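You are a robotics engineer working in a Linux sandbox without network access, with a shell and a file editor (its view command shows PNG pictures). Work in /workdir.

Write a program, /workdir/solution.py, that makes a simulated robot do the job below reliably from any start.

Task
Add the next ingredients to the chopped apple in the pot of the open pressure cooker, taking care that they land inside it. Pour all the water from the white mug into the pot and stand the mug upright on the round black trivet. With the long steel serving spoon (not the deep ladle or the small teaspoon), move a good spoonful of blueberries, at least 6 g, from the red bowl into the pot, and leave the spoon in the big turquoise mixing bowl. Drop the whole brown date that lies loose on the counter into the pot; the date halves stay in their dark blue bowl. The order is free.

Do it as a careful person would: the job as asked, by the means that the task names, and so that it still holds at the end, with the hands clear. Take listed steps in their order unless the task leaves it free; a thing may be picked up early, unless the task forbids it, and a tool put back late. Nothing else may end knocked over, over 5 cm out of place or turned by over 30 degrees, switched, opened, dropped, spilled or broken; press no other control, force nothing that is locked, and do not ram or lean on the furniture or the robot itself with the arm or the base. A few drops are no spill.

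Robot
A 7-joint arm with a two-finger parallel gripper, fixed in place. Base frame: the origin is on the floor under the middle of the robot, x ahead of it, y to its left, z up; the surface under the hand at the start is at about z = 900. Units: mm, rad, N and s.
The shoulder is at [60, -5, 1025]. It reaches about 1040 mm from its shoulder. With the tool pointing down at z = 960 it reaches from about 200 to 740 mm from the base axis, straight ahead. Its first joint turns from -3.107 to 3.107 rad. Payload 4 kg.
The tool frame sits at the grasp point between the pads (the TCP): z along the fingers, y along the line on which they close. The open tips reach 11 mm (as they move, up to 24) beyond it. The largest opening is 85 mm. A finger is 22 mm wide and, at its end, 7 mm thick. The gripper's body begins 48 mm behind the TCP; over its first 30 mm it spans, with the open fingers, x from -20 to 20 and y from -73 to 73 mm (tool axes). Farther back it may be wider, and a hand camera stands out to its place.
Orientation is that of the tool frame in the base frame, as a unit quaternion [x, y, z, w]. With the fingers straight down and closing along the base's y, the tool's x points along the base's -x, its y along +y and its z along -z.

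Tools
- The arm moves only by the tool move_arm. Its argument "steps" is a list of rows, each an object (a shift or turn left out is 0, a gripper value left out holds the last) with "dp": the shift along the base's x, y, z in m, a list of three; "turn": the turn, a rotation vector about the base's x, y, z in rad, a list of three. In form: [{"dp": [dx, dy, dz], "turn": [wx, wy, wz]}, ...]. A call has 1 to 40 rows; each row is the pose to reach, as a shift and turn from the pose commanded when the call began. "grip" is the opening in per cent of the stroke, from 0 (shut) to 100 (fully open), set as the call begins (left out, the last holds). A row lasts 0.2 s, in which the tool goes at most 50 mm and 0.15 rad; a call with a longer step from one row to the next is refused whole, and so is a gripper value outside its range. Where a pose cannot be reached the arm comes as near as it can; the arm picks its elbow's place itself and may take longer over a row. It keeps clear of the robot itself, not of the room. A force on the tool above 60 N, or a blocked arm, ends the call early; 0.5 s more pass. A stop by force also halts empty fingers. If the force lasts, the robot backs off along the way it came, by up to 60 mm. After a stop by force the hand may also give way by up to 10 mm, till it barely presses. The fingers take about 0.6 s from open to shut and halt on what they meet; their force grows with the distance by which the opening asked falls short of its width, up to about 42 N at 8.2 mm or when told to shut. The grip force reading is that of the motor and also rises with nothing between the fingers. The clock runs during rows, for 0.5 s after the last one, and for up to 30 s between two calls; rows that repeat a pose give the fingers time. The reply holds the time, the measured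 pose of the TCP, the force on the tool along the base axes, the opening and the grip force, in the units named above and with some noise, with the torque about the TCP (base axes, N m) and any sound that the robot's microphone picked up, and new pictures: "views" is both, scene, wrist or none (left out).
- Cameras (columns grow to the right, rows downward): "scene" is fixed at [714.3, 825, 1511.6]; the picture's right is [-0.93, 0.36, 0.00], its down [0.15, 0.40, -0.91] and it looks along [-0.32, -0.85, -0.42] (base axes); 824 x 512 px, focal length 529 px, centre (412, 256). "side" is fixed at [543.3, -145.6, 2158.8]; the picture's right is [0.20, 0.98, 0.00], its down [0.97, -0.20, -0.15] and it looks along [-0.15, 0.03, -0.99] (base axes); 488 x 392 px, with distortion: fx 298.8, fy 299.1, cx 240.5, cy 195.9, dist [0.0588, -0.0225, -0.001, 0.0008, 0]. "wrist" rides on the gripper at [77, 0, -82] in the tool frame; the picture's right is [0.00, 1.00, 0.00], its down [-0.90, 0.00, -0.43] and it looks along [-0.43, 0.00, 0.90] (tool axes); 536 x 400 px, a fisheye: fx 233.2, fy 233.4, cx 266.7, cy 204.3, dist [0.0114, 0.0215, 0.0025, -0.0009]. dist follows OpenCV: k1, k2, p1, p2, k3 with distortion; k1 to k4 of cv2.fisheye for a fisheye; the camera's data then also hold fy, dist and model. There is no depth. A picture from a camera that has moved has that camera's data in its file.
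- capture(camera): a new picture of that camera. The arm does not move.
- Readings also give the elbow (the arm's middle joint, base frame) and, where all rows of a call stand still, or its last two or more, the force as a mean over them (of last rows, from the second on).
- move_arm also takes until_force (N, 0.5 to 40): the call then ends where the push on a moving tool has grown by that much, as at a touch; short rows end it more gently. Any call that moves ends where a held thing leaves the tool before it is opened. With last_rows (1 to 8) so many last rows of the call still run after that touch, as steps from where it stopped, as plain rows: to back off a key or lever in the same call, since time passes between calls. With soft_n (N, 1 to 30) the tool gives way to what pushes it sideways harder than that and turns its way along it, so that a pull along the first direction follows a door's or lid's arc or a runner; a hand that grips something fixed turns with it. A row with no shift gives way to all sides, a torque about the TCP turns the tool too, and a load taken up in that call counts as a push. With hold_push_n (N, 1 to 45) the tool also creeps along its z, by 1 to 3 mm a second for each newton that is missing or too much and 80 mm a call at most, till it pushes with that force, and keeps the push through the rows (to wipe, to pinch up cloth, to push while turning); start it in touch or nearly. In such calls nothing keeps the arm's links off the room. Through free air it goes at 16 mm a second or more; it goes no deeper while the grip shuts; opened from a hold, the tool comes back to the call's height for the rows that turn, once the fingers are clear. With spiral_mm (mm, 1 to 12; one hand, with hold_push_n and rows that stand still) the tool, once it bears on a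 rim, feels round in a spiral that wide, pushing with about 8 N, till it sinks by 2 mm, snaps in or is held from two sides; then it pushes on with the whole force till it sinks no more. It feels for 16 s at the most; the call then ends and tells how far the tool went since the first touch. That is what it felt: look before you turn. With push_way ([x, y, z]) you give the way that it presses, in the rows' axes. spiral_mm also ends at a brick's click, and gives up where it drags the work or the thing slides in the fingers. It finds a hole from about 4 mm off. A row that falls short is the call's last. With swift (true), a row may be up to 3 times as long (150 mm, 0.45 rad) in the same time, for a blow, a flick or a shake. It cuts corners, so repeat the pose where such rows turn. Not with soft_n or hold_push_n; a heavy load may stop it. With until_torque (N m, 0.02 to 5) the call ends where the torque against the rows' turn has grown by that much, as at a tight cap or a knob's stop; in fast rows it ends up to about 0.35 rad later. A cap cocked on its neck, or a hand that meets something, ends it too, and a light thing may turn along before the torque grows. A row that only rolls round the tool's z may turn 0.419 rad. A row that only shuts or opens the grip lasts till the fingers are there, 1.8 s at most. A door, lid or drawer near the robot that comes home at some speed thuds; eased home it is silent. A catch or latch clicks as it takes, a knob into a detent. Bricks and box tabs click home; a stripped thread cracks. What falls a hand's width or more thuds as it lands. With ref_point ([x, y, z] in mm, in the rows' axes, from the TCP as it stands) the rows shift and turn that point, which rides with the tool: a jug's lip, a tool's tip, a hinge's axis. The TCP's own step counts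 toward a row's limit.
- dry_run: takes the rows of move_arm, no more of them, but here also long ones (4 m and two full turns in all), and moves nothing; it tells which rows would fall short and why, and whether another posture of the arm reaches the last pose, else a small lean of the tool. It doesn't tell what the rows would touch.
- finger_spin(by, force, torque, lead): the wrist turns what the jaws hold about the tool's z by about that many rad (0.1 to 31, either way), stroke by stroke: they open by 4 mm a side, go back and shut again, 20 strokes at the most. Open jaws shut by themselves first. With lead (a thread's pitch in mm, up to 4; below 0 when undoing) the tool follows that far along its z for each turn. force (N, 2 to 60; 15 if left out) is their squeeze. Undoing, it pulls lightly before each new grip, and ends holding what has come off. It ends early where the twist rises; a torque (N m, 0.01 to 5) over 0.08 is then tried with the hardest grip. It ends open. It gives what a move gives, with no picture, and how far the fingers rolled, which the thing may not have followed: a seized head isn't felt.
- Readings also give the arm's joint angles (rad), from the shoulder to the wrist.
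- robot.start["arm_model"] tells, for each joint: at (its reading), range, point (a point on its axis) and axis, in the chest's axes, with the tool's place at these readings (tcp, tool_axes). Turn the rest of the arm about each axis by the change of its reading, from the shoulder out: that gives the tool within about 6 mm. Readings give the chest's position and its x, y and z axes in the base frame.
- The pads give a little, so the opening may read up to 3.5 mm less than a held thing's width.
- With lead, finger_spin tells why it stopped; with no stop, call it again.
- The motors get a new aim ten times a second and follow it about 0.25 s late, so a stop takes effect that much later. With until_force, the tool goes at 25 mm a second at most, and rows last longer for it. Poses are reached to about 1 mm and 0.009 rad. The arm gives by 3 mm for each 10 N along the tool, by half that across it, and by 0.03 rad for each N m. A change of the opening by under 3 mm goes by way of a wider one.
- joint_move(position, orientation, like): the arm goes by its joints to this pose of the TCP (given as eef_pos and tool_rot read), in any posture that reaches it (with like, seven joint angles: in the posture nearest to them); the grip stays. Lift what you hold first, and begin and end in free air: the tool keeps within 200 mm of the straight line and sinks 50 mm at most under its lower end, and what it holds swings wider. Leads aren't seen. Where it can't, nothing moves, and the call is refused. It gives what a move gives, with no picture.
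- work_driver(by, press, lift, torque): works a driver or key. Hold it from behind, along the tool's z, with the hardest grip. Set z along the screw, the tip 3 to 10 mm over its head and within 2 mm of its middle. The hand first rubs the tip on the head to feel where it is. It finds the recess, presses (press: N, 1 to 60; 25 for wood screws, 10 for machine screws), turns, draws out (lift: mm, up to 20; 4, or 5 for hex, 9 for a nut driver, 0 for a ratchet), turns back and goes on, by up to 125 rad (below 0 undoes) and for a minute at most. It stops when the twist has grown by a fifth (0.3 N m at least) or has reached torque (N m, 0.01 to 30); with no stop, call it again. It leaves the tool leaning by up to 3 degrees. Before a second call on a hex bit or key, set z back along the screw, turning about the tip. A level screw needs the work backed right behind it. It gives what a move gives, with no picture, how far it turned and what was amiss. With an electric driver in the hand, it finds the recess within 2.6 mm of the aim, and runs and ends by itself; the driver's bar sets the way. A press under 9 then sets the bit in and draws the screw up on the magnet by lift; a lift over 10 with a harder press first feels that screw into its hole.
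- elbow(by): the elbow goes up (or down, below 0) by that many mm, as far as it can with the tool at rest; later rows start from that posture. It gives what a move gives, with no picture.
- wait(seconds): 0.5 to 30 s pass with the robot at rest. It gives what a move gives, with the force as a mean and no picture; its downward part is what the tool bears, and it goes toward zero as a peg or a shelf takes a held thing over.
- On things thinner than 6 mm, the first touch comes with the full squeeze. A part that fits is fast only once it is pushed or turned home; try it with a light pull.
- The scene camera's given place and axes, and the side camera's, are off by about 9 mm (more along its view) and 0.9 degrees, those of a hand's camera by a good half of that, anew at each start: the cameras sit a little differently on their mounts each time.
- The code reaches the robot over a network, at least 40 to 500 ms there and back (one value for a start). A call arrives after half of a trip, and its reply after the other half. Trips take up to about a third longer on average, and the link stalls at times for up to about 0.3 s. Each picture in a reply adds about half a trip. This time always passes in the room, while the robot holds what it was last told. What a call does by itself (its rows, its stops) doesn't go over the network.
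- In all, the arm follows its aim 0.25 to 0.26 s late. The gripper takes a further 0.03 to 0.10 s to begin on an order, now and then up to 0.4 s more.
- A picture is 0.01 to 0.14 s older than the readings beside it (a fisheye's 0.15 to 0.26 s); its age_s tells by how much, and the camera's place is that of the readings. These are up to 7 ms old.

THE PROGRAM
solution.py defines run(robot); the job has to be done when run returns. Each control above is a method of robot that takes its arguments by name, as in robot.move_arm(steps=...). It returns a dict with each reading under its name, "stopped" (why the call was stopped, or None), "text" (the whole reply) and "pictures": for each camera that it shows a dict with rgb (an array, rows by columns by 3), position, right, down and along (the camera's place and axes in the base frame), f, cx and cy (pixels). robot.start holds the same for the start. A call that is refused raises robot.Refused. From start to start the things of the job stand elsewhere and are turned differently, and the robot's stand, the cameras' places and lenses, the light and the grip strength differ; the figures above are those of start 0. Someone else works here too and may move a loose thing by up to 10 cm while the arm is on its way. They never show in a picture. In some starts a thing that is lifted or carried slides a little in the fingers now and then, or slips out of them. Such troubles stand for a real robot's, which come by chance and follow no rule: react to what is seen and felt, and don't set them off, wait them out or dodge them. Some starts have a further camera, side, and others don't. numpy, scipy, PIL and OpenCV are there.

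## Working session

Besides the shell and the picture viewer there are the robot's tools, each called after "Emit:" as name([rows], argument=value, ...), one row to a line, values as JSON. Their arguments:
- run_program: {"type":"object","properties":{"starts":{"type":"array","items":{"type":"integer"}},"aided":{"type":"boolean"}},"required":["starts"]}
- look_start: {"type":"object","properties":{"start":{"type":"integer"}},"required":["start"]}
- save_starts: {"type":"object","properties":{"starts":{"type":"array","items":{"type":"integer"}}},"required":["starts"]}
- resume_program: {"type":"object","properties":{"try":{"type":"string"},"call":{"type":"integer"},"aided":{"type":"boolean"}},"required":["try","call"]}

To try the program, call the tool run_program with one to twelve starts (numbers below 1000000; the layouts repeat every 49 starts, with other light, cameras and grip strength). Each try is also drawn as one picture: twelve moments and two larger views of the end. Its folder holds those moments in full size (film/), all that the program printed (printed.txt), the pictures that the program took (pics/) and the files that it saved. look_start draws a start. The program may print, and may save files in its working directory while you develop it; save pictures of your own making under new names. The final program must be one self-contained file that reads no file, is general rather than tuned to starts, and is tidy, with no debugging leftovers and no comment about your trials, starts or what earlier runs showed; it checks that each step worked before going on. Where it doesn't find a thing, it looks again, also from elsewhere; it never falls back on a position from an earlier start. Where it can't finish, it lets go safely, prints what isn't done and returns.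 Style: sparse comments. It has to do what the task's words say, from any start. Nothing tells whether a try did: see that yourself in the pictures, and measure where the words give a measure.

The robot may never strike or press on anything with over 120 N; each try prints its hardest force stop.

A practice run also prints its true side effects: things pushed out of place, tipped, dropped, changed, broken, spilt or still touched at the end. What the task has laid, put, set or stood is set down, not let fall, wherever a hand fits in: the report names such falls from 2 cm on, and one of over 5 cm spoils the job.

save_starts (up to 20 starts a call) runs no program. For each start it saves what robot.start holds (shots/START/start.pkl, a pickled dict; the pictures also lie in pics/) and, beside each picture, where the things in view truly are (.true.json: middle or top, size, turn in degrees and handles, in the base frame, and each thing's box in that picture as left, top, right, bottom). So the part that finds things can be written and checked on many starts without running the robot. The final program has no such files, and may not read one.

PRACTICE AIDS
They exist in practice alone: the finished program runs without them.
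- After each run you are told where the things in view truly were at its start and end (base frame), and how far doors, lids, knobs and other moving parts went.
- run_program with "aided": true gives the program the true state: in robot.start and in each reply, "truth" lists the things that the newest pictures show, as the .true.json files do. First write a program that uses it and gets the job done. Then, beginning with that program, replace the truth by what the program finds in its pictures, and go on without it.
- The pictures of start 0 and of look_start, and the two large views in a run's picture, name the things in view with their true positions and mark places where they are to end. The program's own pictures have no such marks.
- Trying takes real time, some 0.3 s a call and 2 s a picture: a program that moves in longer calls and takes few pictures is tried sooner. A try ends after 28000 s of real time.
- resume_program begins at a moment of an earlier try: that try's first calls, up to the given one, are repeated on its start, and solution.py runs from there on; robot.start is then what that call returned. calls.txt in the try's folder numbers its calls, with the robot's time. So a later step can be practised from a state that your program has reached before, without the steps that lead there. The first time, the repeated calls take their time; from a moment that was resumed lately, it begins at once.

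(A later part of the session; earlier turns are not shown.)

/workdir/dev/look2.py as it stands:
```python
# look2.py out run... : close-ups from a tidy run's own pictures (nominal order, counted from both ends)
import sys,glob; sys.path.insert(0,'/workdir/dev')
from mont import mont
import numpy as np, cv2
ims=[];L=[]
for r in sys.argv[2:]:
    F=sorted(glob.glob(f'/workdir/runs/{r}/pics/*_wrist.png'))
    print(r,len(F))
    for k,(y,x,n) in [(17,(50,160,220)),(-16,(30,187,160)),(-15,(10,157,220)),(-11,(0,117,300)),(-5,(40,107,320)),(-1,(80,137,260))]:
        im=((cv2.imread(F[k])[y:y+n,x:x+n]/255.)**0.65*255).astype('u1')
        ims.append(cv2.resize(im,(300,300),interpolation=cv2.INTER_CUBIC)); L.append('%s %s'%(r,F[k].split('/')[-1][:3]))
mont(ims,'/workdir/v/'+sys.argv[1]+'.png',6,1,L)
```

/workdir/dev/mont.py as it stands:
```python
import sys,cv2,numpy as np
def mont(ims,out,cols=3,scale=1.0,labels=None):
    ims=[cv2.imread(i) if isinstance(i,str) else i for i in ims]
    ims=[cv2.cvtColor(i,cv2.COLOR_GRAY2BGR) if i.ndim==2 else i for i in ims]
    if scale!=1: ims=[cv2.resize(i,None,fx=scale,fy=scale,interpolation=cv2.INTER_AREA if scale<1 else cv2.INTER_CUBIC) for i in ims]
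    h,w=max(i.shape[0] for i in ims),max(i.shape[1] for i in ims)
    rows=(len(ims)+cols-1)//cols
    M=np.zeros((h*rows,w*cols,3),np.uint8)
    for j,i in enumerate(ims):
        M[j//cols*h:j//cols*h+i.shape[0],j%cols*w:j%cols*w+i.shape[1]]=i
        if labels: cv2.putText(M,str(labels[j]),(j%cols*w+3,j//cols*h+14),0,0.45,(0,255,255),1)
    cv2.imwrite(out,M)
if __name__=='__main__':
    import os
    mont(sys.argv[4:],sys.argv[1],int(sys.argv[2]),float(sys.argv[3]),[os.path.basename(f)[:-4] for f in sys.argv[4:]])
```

Emit:
run_program(starts=[102,109,114,128,137])

```text
start 102: the program ran to its end; ended at 344 s after 164 calls; force stops 0; side effects: none; picture: runs/050_start102/film.png
truly, at the start (base frame, mm): mug middle [477.0, -421.0, 947.0], turned 109.0 degrees; inner pot middle [832.0, -150.0, 1056.0], turned -57.0 degrees; trivet middle [440.0, -30.0, 909.0], turned -90.0 degrees; serving spoon middle [304.0, -277.0, 911.0], turned 71.0 degrees; blueberry bowl middle [574.0, 294.0, 928.0], turned -16.0 degrees; mixing bowl middle [330.0, 140.0, 943.0], turned -90.0 degrees; date middle [417.0, -282.0, 910.0], turned 139.0 degrees; spatula middle [617.0, -35.0, 927.0], turned 64.0 degrees; pressure key middle [709.0, -186.0, 1053.0], slid to -0.0 (shut 0.0, open 2.0); steam key middle [709.0, -186.0, 1032.0], slid to -0.0 (shut 0.0, open 2.0); stop key middle [709.0, -186.0, 1004.0], slid to -0.0 (shut 0.0, open 2.0); minutes dial middle [719.0, -225.0, 976.0], turned to 0.0 degrees (shut 0.0, open 270.0); apple piece middle [785.0, -176.0, 1057.0], turned 129.0 degrees; simmer key middle [751.0, -249.0, 1053.0], slid to -0.0 (shut 0.0, open 2.0); warm key middle [751.0, -249.0, 1032.0], slid to -0.0 (shut 0.0, open 2.0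); apple piece middle [802.0, -95.0, 1050.0], turned -147.0 degrees
truly, at the end (base frame, mm): mug middle [436.0, -39.0, 965.0], turned -114.0 degrees; inner pot middle [832.0, -150.0, 1056.0], turned -57.0 degrees; trivet middle [440.0, -30.0, 909.0], turned -90.0 degrees; serving spoon middle [271.0, 177.0, 970.0], turned -32.0 degrees; blueberry bowl middle [574.0, 294.0, 928.0], turned -16.0 degrees; mixing bowl middle [330.0, 140.0, 943.0], turned -90.0 degrees; date middle [868.0, -141.0, 1054.0], turned 83.0 degrees; spatula middle [617.0, -35.0, 927.0], turned 64.0 degrees; pressure key middle [709.0, -186.0, 1053.0], slid to -0.0 (shut 0.0, open 2.0); steam key middle [709.0, -186.0, 1032.0], slid to -0.0 (shut 0.0, open 2.0); stop key middle [709.0, -186.0, 1004.0], slid to -0.0 (shut 0.0, open 2.0); minutes dial middle [719.0, -225.0, 976.0], turned to 0.0 degrees (shut 0.0, open 270.0); date bowl middle [693.0, 92.0, 919.0], turned -90.0 degrees; simmer key middle [751.0, -249.0, 1053.0], slid to -0.0 (shut 0.0, open 2.0); apple piece middle [784.0, -176.0, 1056.0], turned 128.0 degrees; warm key middle [751.0, -249.0, 1032.0], slid to -0.0 (shut 0.0, open 2.0)
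truly, parts that move: pressure key slides from 0 (shut) to 2 (open) mm: -0 at the start, -0 to -0 on the way, -0 at the end; steam key slides from 0 (shut) to 2 (open) mm: -0 at the start, -0 to -0 on the way, -0 at the end; stop key slides from 0 (shut) to 2 (open) mm: -0 at the start, -0 to -0 on the way, -0 at the end; minutes dial turns from 0 (shut) to 270 (open) degrees: 0 at the start, 0 to 0 on the way, 0 at the end; simmer key slides from 0 (shut) to 2 (open) mm: -0 at the start, -0 to -0 on the way, -0 at the end; warm key slides from 0 (shut) to 2 (open) mm: -0 at the start, -0 to -0 on the way, -0 at the end; dial turns from 0 (shut) to 355 (open) degrees: 0 at the start, 0 to 0 on the way, 0 at the end; start key slides from 0 (shut) to 2 (open) mm: -0 at the start, -0 to -0 on the way, -0 at the end
About 20 berries are in the pot.
About 182 g of water are poured.
All done.

start 109: the program ran to its end; ended at 372 s after 178 calls; force stops 0; side effects: none; picture: runs/050_start109/film.png
truly, at the start (base frame, mm): mug middle [402.0, -451.0, 947.0], turned -101.0 degrees; inner pot middle [782.0, -150.0, 1056.0], turned -57.0 degrees; trivet middle [390.0, -30.0, 909.0], turned -90.0 degrees; serving spoon middle [270.0, -250.0, 911.0], turned -90.0 degrees; blueberry bowl middle [480.0, 190.0, 928.0], turned -90.0 degrees; mixing bowl middle [280.0, 140.0, 943.0], turned -90.0 degrees; date middle [443.0, -204.0, 910.0], turned 112.0 degrees; pressure key middle [659.0, -186.0, 1053.0], slid to -0.0 (shut 0.0, open 2.0); steam key middle [659.0, -186.0, 1032.0], slid to -0.0 (shut 0.0, open 2.0); stop key middle [659.0, -186.0, 1004.0], slid to -0.0 (shut 0.0, open 2.0); spatula middle [567.0, -35.0, 927.0], turned 64.0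 degrees; apple piece middle [715.0, -126.0, 1047.0], turned -58.0 degrees; apple piece middle [717.0, -178.0, 1040.0], turned 76.0 degrees; apple piece middle [722.0, -144.0, 1025.0], turned -108.0 degrees; apple piece middle [735.0, -176.0, 1057.0], turned 129.0 degrees; minutes dial middle [669.0, -225.0, 976.0], turned to 0.0 degrees (shut 0.0, open 270.0)
truly, at the end (base frame, mm): mug middle [400.0, -13.0, 965.0], turned 55.0 degrees; inner pot middle [782.0, -150.0, 1056.0], turned -57.0 degrees; trivet middle [390.0, -30.0, 909.0], turned -90.0 degrees; serving spoon middle [228.0, 185.0, 970.0], turned -43.0 degrees; blueberry bowl middle [480.0, 190.0, 928.0], turned -90.0 degrees; mixing bowl middle [280.0, 140.0, 943.0], turned -90.0 degrees; date middle [814.0, -159.0, 1055.0], turned -37.0 degrees; spatula middle [567.0, -35.0, 927.0], turned 64.0 degrees; pressure key middle [659.0, -186.0, 1053.0], slid to -0.0 (shut 0.0, open 2.0); steam key middle [659.0, -186.0, 1032.0], slid to -0.0 (shut 0.0, open 2.0); stop key middle [659.0, -186.0, 1004.0], slid to -0.0 (shut 0.0, open 2.0); apple piece middle [715.0, -126.0, 1047.0], turned -58.0 degrees; minutes dial middle [669.0, -225.0, 976.0], turned to 0.0 degrees (shut 0.0, open 270.0); apple piece middle [722.0, -144.0, 1025.0], turned -108.0 degrees; apple piece middle [717.0, -178.0, 1040.0], turned 75.0 degrees; date bowl middle [643.0, 92.0, 919.0], turned -90.0 degrees
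truly, parts that move: pressure key slides from 0 (shut) to 2 (open) mm: -0 at the start, -0 to -0 on the way, -0 at the end; steam key slides from 0 (shut) to 2 (open) mm: -0 at the start, -0 to -0 on the way, -0 at the end; stop key slides from 0 (shut) to 2 (open) mm: -0 at the start, -0 to -0 on the way, -0 at the end; minutes dial turns from 0 (shut) to 270 (open) degrees: 0 at the start, 0 to 0 on the way, 0 at the end; simmer key slides from 0 (shut) to 2 (open) mm: -0 at the start, -0 to -0 on the way, -0 at the end; warm key slides from 0 (shut) to 2 (open) mm: -0 at the start, -0 to -0 on the way, -0 at the end; start key slides from 0 (shut) to 2 (open) mm: -0 at the start, -0 to -0 on the way, -0 at the end; dial turns from 0 (shut) to 355 (open) degrees: 0 at the start, 0 to 0 on the way, 0 at the end
About 18 berries are in the pot.
Trouble: the mug slipped out and may have spilt
About 171 g of water are poured.
All done.

start 114: the program ran to its end; ended at 569 s after 265 calls; force stops 0; side effects: none; picture: runs/050_start114/film.png
truly, at the start (base frame, mm): mug middle [407.0, -464.0, 947.0], turned 61.0 degrees; inner pot middle [782.0, -100.0, 1056.0], turned -57.0 degrees; trivet middle [390.0, 20.0, 909.0], turned -90.0 degrees; serving spoon middle [287.0, -222.0, 911.0], turned 80.0 degrees; blueberry bowl middle [480.0, 240.0, 928.0], turned -90.0 degrees; mixing bowl middle [280.0, 190.0, 943.0], turned -90.0 degrees; date middle [239.0, -5.0, 910.0], turned -75.0 degrees; spatula middle [567.0, 15.0, 927.0], turned 64.0 degrees; pressure key middle [659.0, -136.0, 1053.0], slid to -0.0 (shut 0.0, open 2.0); steam key middle [659.0, -136.0, 1032.0], slid to -0.0 (shut 0.0, open 2.0); stop key middle [659.0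, -136.0, 1004.0], slid to -0.0 (shut 0.0, open 2.0); apple piece middle [715.0, -76.0, 1047.0], turned -58.0 degrees; minutes dial middle [669.0, -175.0, 976.0], turned to 0.0 degrees (shut 0.0, open 270.0); apple piece middle [717.0, -128.0, 1040.0], turned 76.0 degrees; apple piece middle [722.0, -94.0, 1025.0], turned -108.0 degrees; simmer key middle [701.0, -199.0, 1053.0], slid to -0.0 (shut 0.0, open 2.0)
truly, at the end (base frame, mm): mug middle [394.0, 39.0, 965.0], turned 92.0 degrees; inner pot middle [782.0, -100.0, 1056.0], turned -57.0 degrees; trivet middle [390.0, 20.0, 909.0], turned -90.0 degrees; serving spoon middle [211.0, 213.0, 972.0], turned -19.0 degrees; blueberry bowl middle [480.0, 240.0, 928.0], turned -90.0 degrees; mixing bowl middle [280.0, 190.0, 943.0], turned -90.0 degrees; date middle [819.0, -93.0, 1054.0], turned 67.0 degrees; spatula middle [567.0, 15.0, 927.0], turned 64.0 degrees; pressure key middle [659.0, -136.0, 1053.0], slid to -0.0 (shut 0.0, open 2.0); steam key middle [659.0, -136.0, 1032.0], slid to -0.0 (shut 0.0, open 2.0); stop key middle [659.0, -136.0, 1004.0], slid to -0.0 (shut 0.0, open 2.0); apple piece middle [715.0, -76.0, 1047.0], turned -58.0 degrees; minutes dial middle [669.0, -175.0, 976.0], turned to 0.0 degrees (shut 0.0, open 270.0); apple piece middle [722.0, -94.0, 1025.0], turned -108.0 degrees; apple piece middle [717.0, -128.0, 1040.0], turned 75.0 degrees; simmer key middle [701.0, -199.0, 1053.0], slid to -0.0 (shut 0.0, open 2.0)
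truly, parts that move: pressure key slides from 0 (shut) to 2 (open) mm: -0 at the start, -0 to -0 on the way, -0 at the end; steam key slides from 0 (shut) to 2 (open) mm: -0 at the start, -0 to -0 on the way, -0 at the end; stop key slides from 0 (shut) to 2 (open) mm: -0 at the start, -0 to -0 on the way, -0 at the end; minutes dial turns from 0 (shut) to 270 (open) degrees: 0 at the start, 0 to 0 on the way, 0 at the end; simmer key slides from 0 (shut) to 2 (open) mm: -0 at the start, -0 to -0 on the way, -0 at the end; warm key slides from 0 (shut) to 2 (open) mm: -0 at the start, -0 to -0 on the way, -0 at the end; dial turns from 0 (shut) to 355 (open) degrees: 0 at the start, 0 to 0 on the way, 0 at the end; start key slides from 0 (shut) to 2 (open) mm: -0 at the start, -0 to -0 on the way, -0 at the end
Trouble: the spoon was moved
Trouble: the spoon slipped out
About 17 berries are in the pot.
About 176 g of water are poured.
All done.

start 128: the program ran to its end; ended at 442 s after 197 calls; force stops 0; side effects: none; picture: runs/050_start128/film.png
truly, at the start (base frame, mm): mug middle [471.0, -277.0, 947.0], turned 169.0 degrees; inner pot middle [832.0, -150.0, 1056.0], turned -57.0 degrees; trivet middle [440.0, -30.0, 909.0], turned -90.0 degrees; serving spoon middle [316.0, -390.0, 911.0], turned 67.0 degrees; blueberry bowl middle [530.0, 190.0, 928.0], turned -90.0 degrees; mixing bowl middle [330.0, 140.0, 943.0], turned -90.0 degrees; date middle [307.0, -209.0, 910.0], turned -142.0 degrees; spatula middle [617.0, -35.0, 927.0], turned 64.0 degrees; pressure key middle [709.0, -186.0, 1053.0], slid to -0.0 (shut 0.0, open 2.0); steam key middle [709.0, -186.0, 1032.0], slid to -0.0 (shut 0.0, open 2.0); stop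 key middle [709.0, -186.0, 1004.0], slid to -0.0 (shut 0.0, open 2.0); minutes dial middle [719.0, -225.0, 976.0], turned to 0.0 degrees (shut 0.0, open 270.0); apple piece middle [785.0, -176.0, 1057.0], turned 129.0 degrees; apple piece middle [802.0, -95.0, 1050.0], turned -147.0 degrees; apple piece middle [801.0, -144.0, 1055.0], turned -113.0 degrees; start key middle [751.0, -249.0, 1004.0], slid to -0.0 (shut 0.0, open 2.0)
truly, at the end (base frame, mm): mug middle [424.0, -34.0, 965.0], turned -165.0 degrees; inner pot middle [832.0, -150.0, 1056.0], turned -57.0 degrees; trivet middle [440.0, -30.0, 909.0], turned -90.0 degrees; serving spoon middle [271.0, 178.0, 971.0], turned -33.0 degrees; blueberry bowl middle [530.0, 190.0, 928.0], turned -90.0 degrees; mixing bowl middle [330.0, 140.0, 943.0], turned -90.0 degrees; date middle [866.0, -143.0, 1051.0], turned 84.0 degrees; spatula middle [617.0, -35.0, 927.0], turned 64.0 degrees; pressure key middle [709.0, -186.0, 1053.0], slid to -0.0 (shut 0.0, open 2.0); steam key middle [709.0, -186.0, 1032.0], slid to -0.0 (shut 0.0, open 2.0); stop key middle [709.0, -186.0, 1004.0], slid to -0.0 (shut 0.0, open 2.0); minutes dial middle [719.0, -225.0, 976.0], turned to 0.0 degrees (shut 0.0, open 270.0); date bowl middle [693.0, 92.0, 919.0], turned -90.0 degrees; date half middle [703.0, 73.0, 912.0], turned 0.0 degrees; simmer key middle [751.0, -249.0, 1053.0], slid to -0.0 (shut 0.0, open 2.0); apple piece middle [784.0, -176.0, 1056.0], turned 129.0 degrees
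truly, parts that move: pressure key slides from 0 (shut) to 2 (open) mm: -0 at the start, -0 to -0 on the way, -0 at the end; steam key slides from 0 (shut) to 2 (open) mm: -0 at the start, -0 to -0 on the way, -0 at the end; stop key slides from 0 (shut) to 2 (open) mm: -0 at the start, -0 to -0 on the way, -0 at the end; minutes dial turns from 0 (shut) to 270 (open) degrees: 0 at the start, 0 to 0 on the way, 0 at the end; start key slides from 0 (shut) to 2 (open) mm: -0 at the start, -0 to -0 on the way, -0 at the end; simmer key slides from 0 (shut) to 2 (open) mm: -0 at the start, -0 to -0 on the way, -0 at the end; dial turns from 0 (shut) to 355 (open) degrees: 0 at the start, 0 to 0 on the way, 0 at the end; warm key slides from 0 (shut) to 2 (open) mm: -0 at the start, -0 to -0 on the way, -0 at the end
Trouble: the spoon was moved
About 20 berries are in the pot.
About 149 g of water are poured.
All done.

start 137: the program ran to its end; ended at 480 s after 233 calls; force stops 0; side effects: none; picture: runs/050_start137/film.png
truly, at the start (base frame, mm): mug middle [357.0, -468.0, 947.0], turned -25.0 degrees; inner pot middle [782.0, -150.0, 1056.0], turned -57.0 degrees; trivet middle [390.0, -30.0, 909.0], turned -90.0 degrees; serving spoon middle [270.0, -250.0, 911.0], turned -90.0 degrees; blueberry bowl middle [480.0, 190.0, 928.0], turned -90.0 degrees; mixing bowl middle [280.0, 140.0, 943.0], turned -90.0 degrees; date middle [211.0, -288.0, 910.0], turned 85.0 degrees; spatula middle [567.0, -35.0, 927.0], turned 64.0 degrees; date bowl middle [643.0, 92.0, 919.0], turned -90.0 degrees; date half middle [653.0, 107.0, 912.0], turned 26.0 degrees; date half middle [653.0, 73.0, 912.0], turned 0.0 degrees; apple piece middle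 [715.0, -126.0, 1047.0], turned -58.0 degrees; apple piece middle [752.0, -95.0, 1050.0], turned -147.0 degrees; apple piece middle [741.0, -105.0, 1031.0], turned -137.0 degrees; pressure key middle [659.0, -186.0, 1053.0], slid to -0.0 (shut 0.0, open 2.0); steam key middle [659.0, -186.0, 1032.0], slid to -0.0 (shut 0.0, open 2.0)
truly, at the end (base frame, mm): mug middle [403.0, -9.0, 965.0], turned 55.0 degrees; inner pot middle [782.0, -150.0, 1056.0], turned -57.0 degrees; trivet middle [390.0, -30.0, 909.0], turned -90.0 degrees; serving spoon middle [229.0, 186.0, 970.0], turned -43.0 degrees; blueberry bowl middle [480.0, 190.0, 928.0], turned -90.0 degrees; mixing bowl middle [280.0, 140.0, 943.0], turned -90.0 degrees; date middle [807.0, -149.0, 1056.0], turned -162.0 degrees; spatula middle [567.0, -35.0, 927.0], turned 64.0 degrees; pressure key middle [659.0, -186.0, 1053.0], slid to -0.0 (shut 0.0, open 2.0); steam key middle [659.0, -186.0, 1032.0], slid to -0.0 (shut 0.0, open 2.0); stop key middle [659.0, -186.0, 1004.0], slid to -0.0 (shut 0.0, open 2.0); apple piece middle [715.0, -126.0, 1047.0], turned -58.0 degrees; minutes dial middle [669.0, -225.0, 976.0], turned to 0.0 degrees (shut 0.0, open 270.0); apple piece middle [722.0, -144.0, 1025.0], turned -108.0 degrees; apple piece middle [717.0, -178.0, 1040.0], turned 75.0 degrees; date bowl middle [643.0, 92.0, 919.0], turned -90.0 degrees
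truly, parts that move: pressure key slides from 0 (shut) to 2 (open) mm: -0 at the start, -0 to -0 on the way, -0 at the end; steam key slides from 0 (shut) to 2 (open) mm: -0 at the start, -0 to -0 on the way, -0 at the end; stop key slides from 0 (shut) to 2 (open) mm: -0 at the start, -0 to -0 on the way, -0 at the end; simmer key slides from 0 (shut) to 2 (open) mm: -0 at the start, -0 to -0 on the way, -0 at the end; warm key slides from 0 (shut) to 2 (open) mm: -0 at the start, -0 to -0 on the way, -0 at the end; minutes dial turns from 0 (shut) to 270 (open) degrees: 0 at the start, 0 to 0 on the way, 0 at the end; start key slides from 0 (shut) to 2 (open) mm: -0 at the start, -0 to -0 on the way, -0 at the end; dial turns from 0 (shut) to 355 (open) degrees: 0 at the start, 0 to 0 on the way, 0 at the end
Trouble: the spoon slipped out
About 18 berries are in the pot.
Trouble: the mug sat badly between the pads
About 161 g of water are poured.
All done.
```

```bash
cd /workdir; cmp solution.py dev/old/final_v3.py && echo same; python3 dev/look2.py a 049_start105 049_start111 049_start117 049_start122 049_start131; python3 dev/look2.py b 050_start102 050_start114 050_start128; python3 dev/mont.py v/c.png 8 0.42 $(ls runs/050_start109/pics/*_wrist.png | tail -24) $(ls runs/050_start137/pics/*_wrist.png | tail -40)
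```

```text
same
049_start105 43
049_start111 43
049_start117 43
049_start122 43
049_start131 43
050_start102 43
050_start114 54
050_start128 47
```

View /workdir/v/a.png

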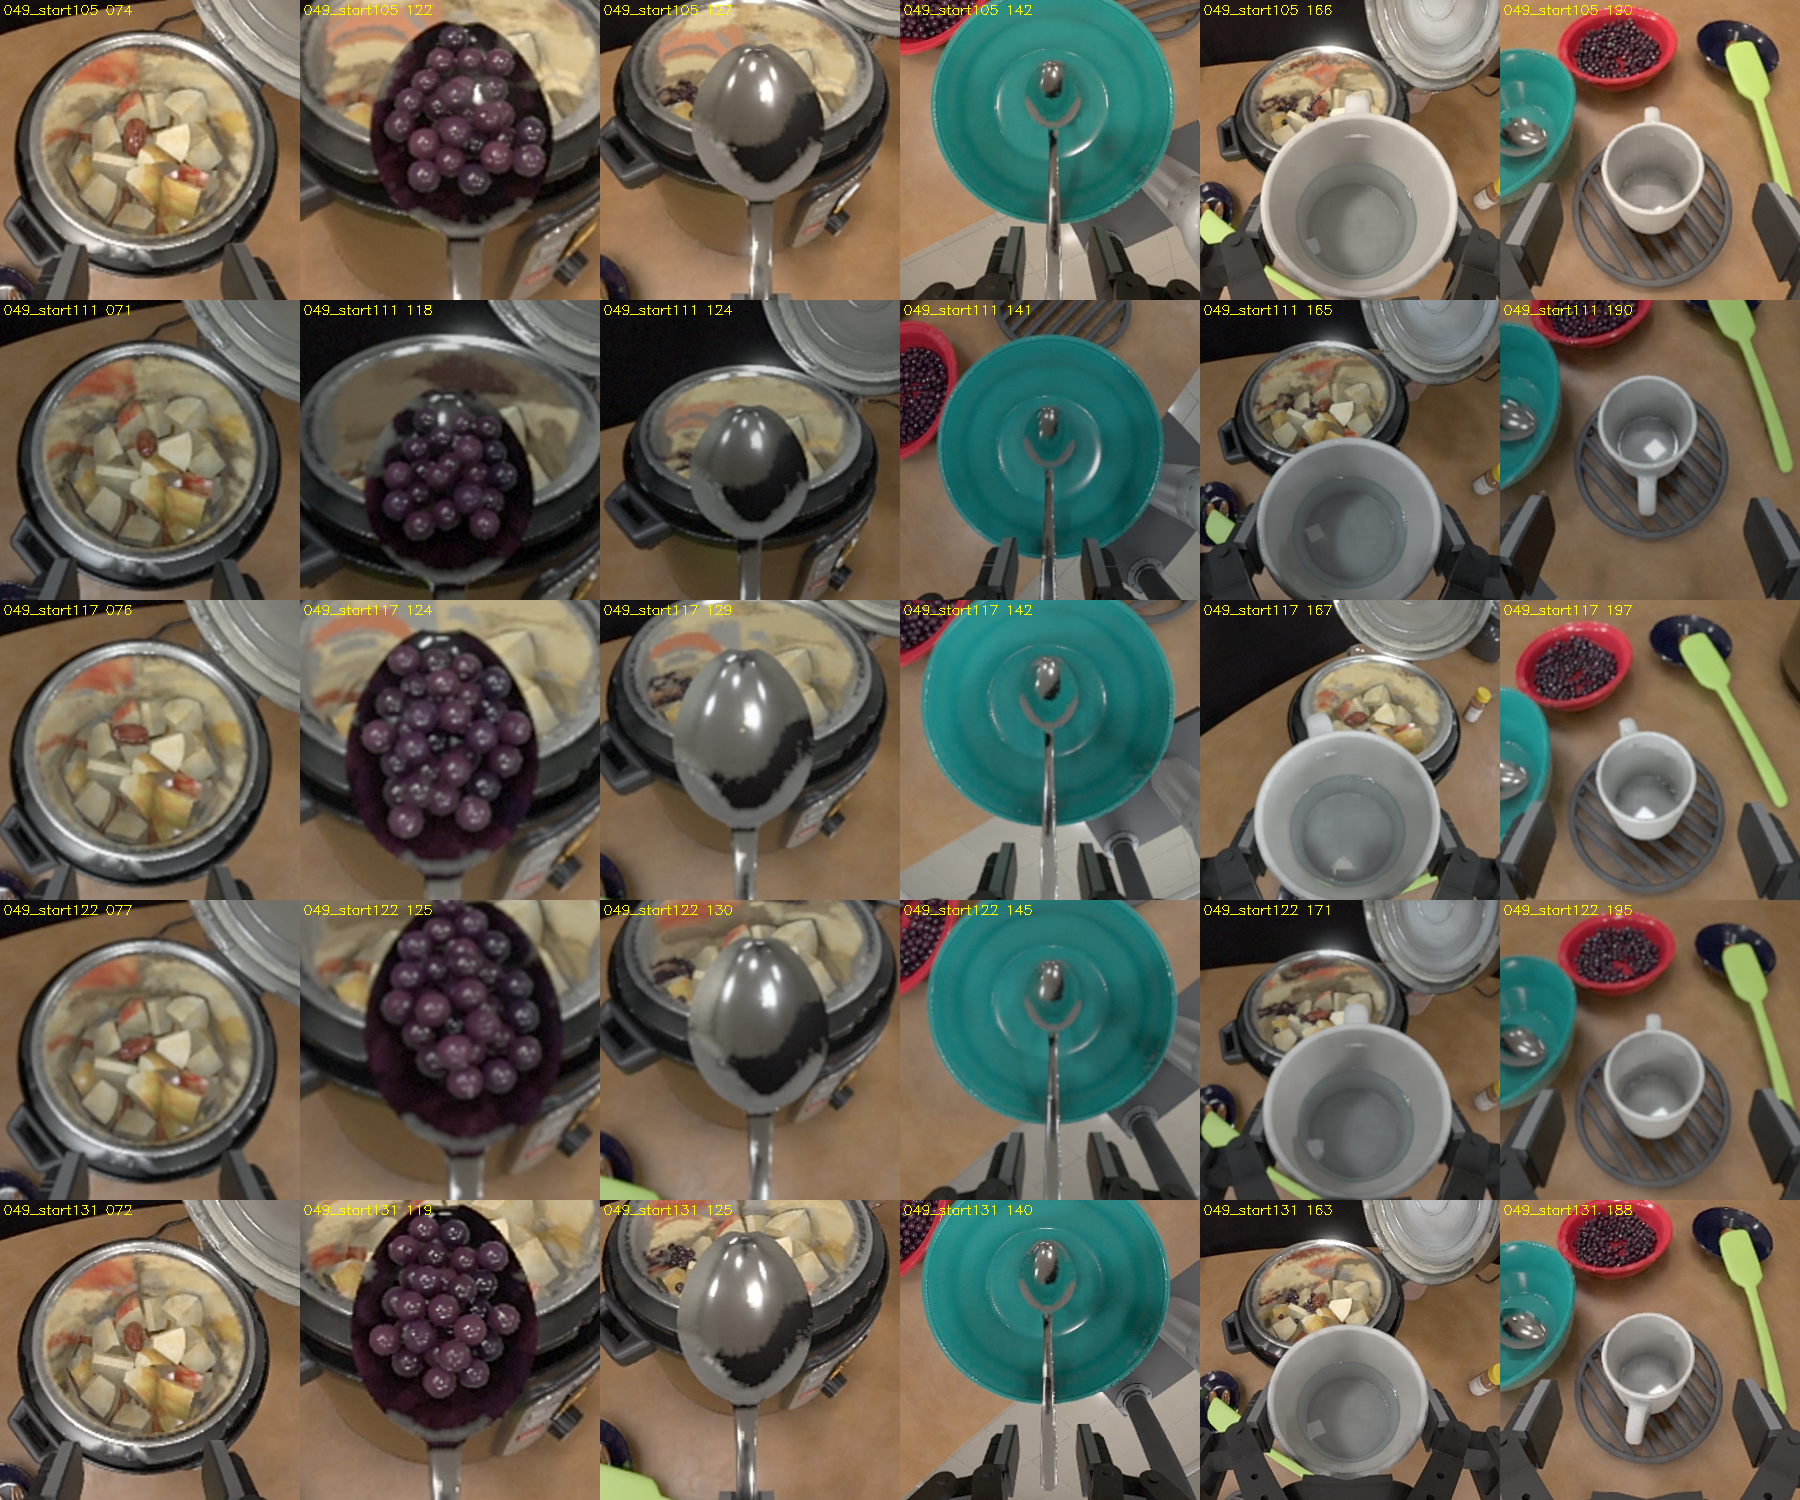

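View /workdir/v/b.png

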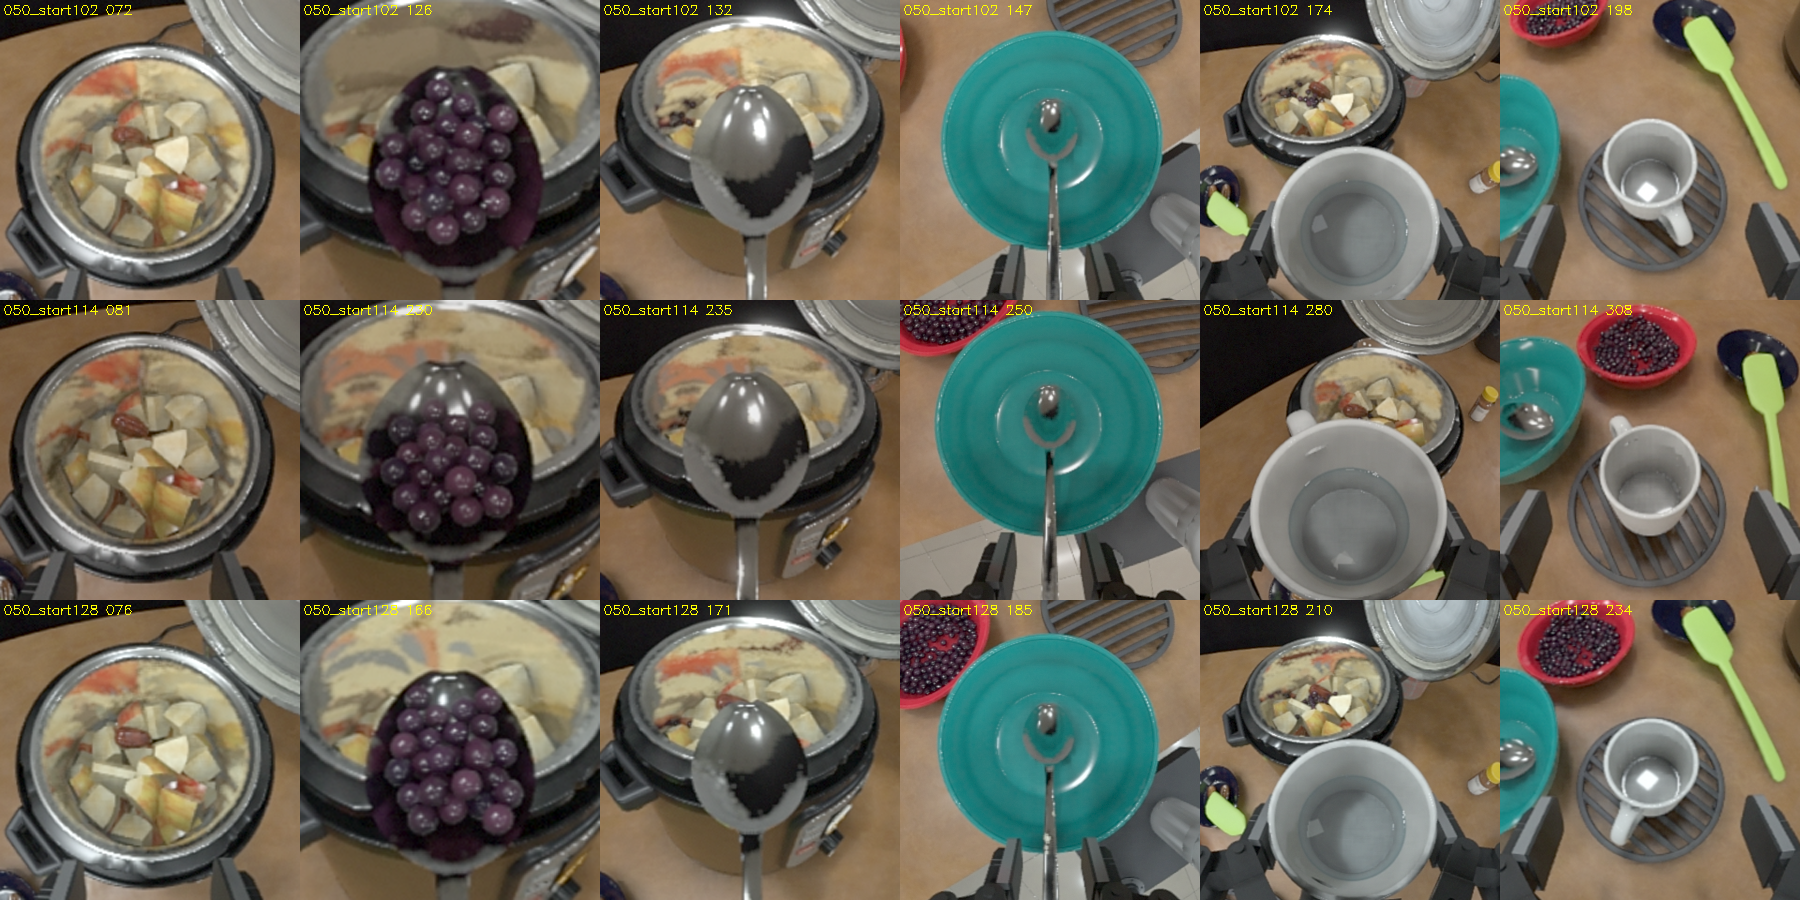

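View /workdir/v/c.png

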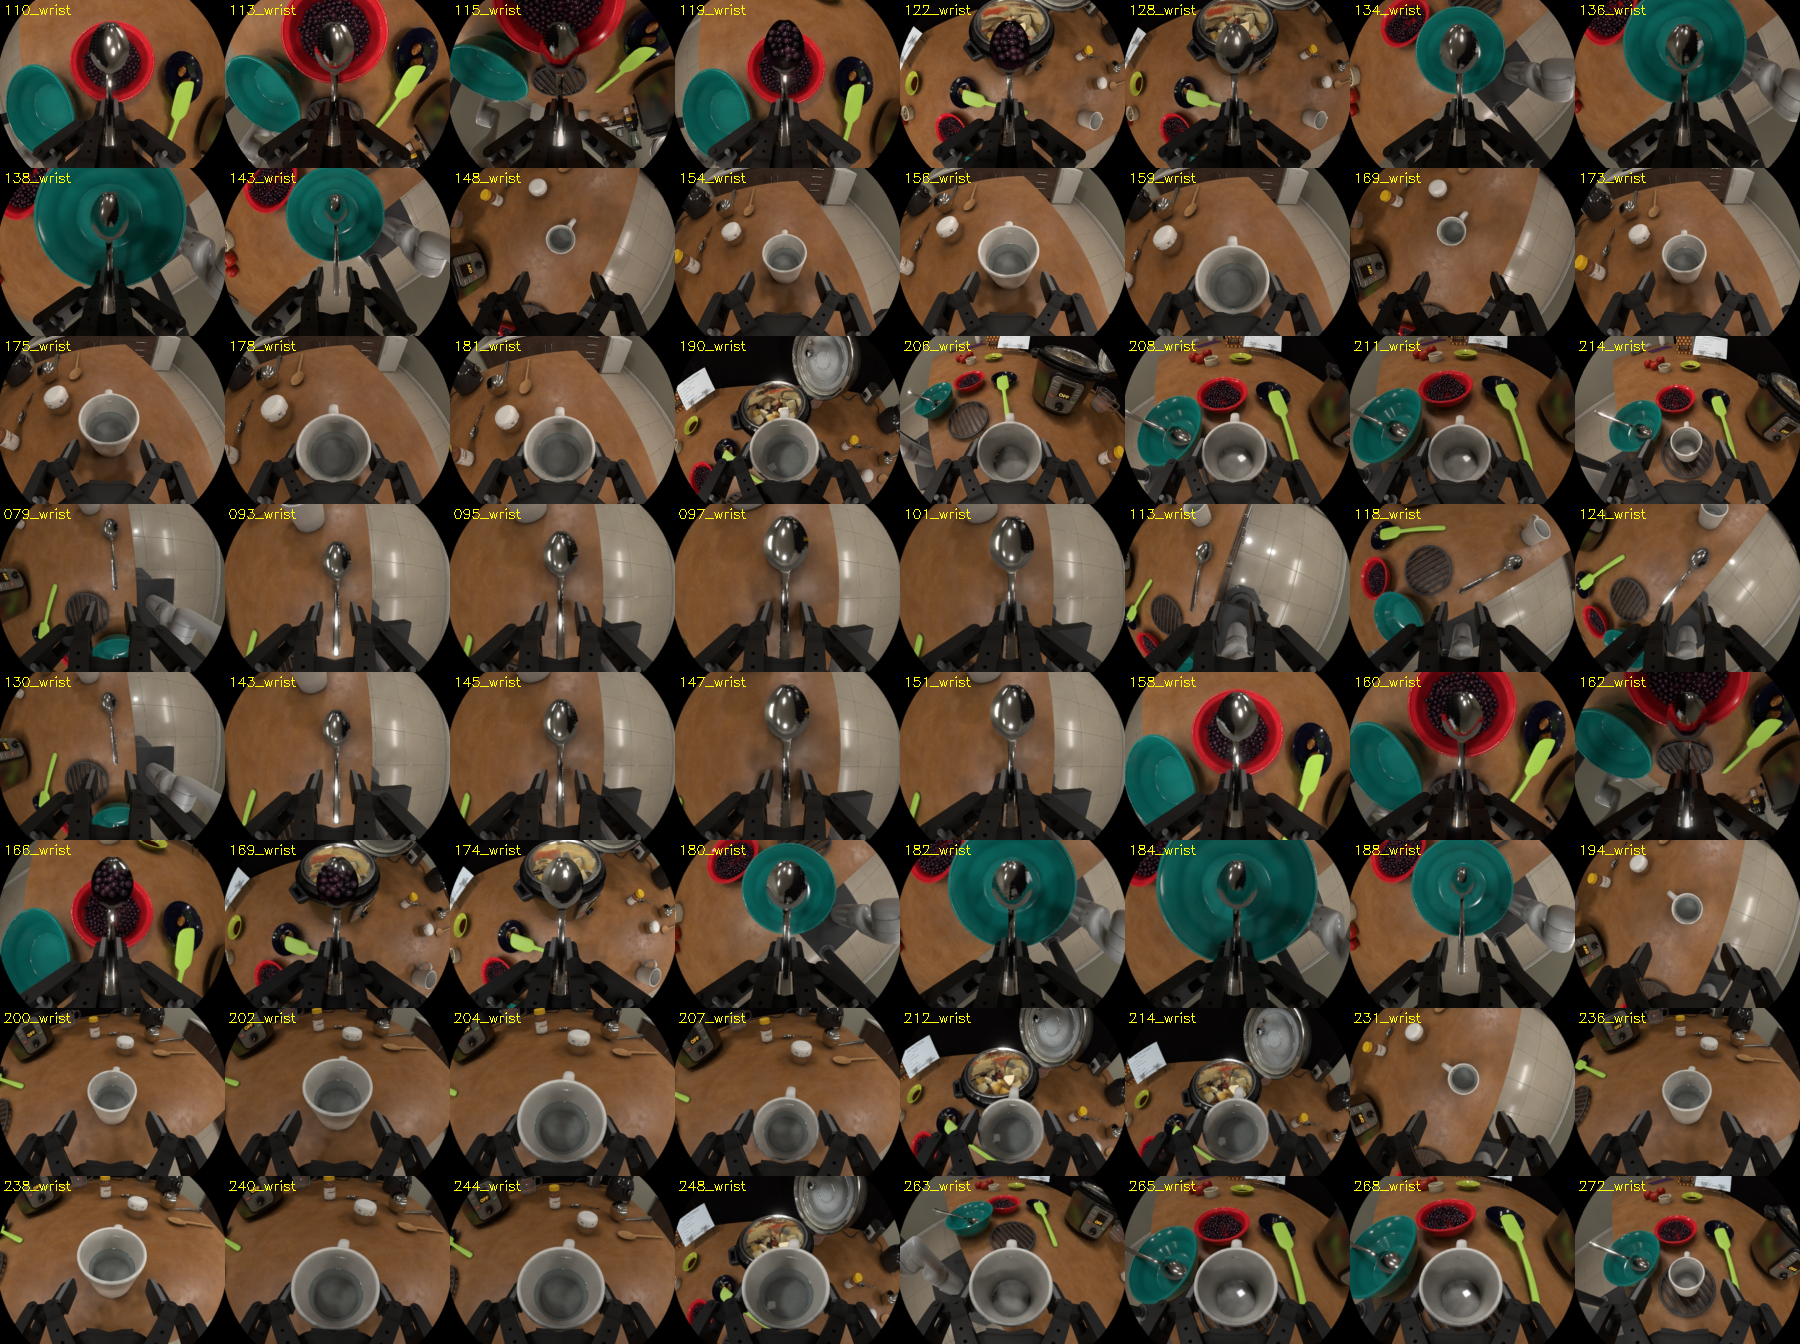

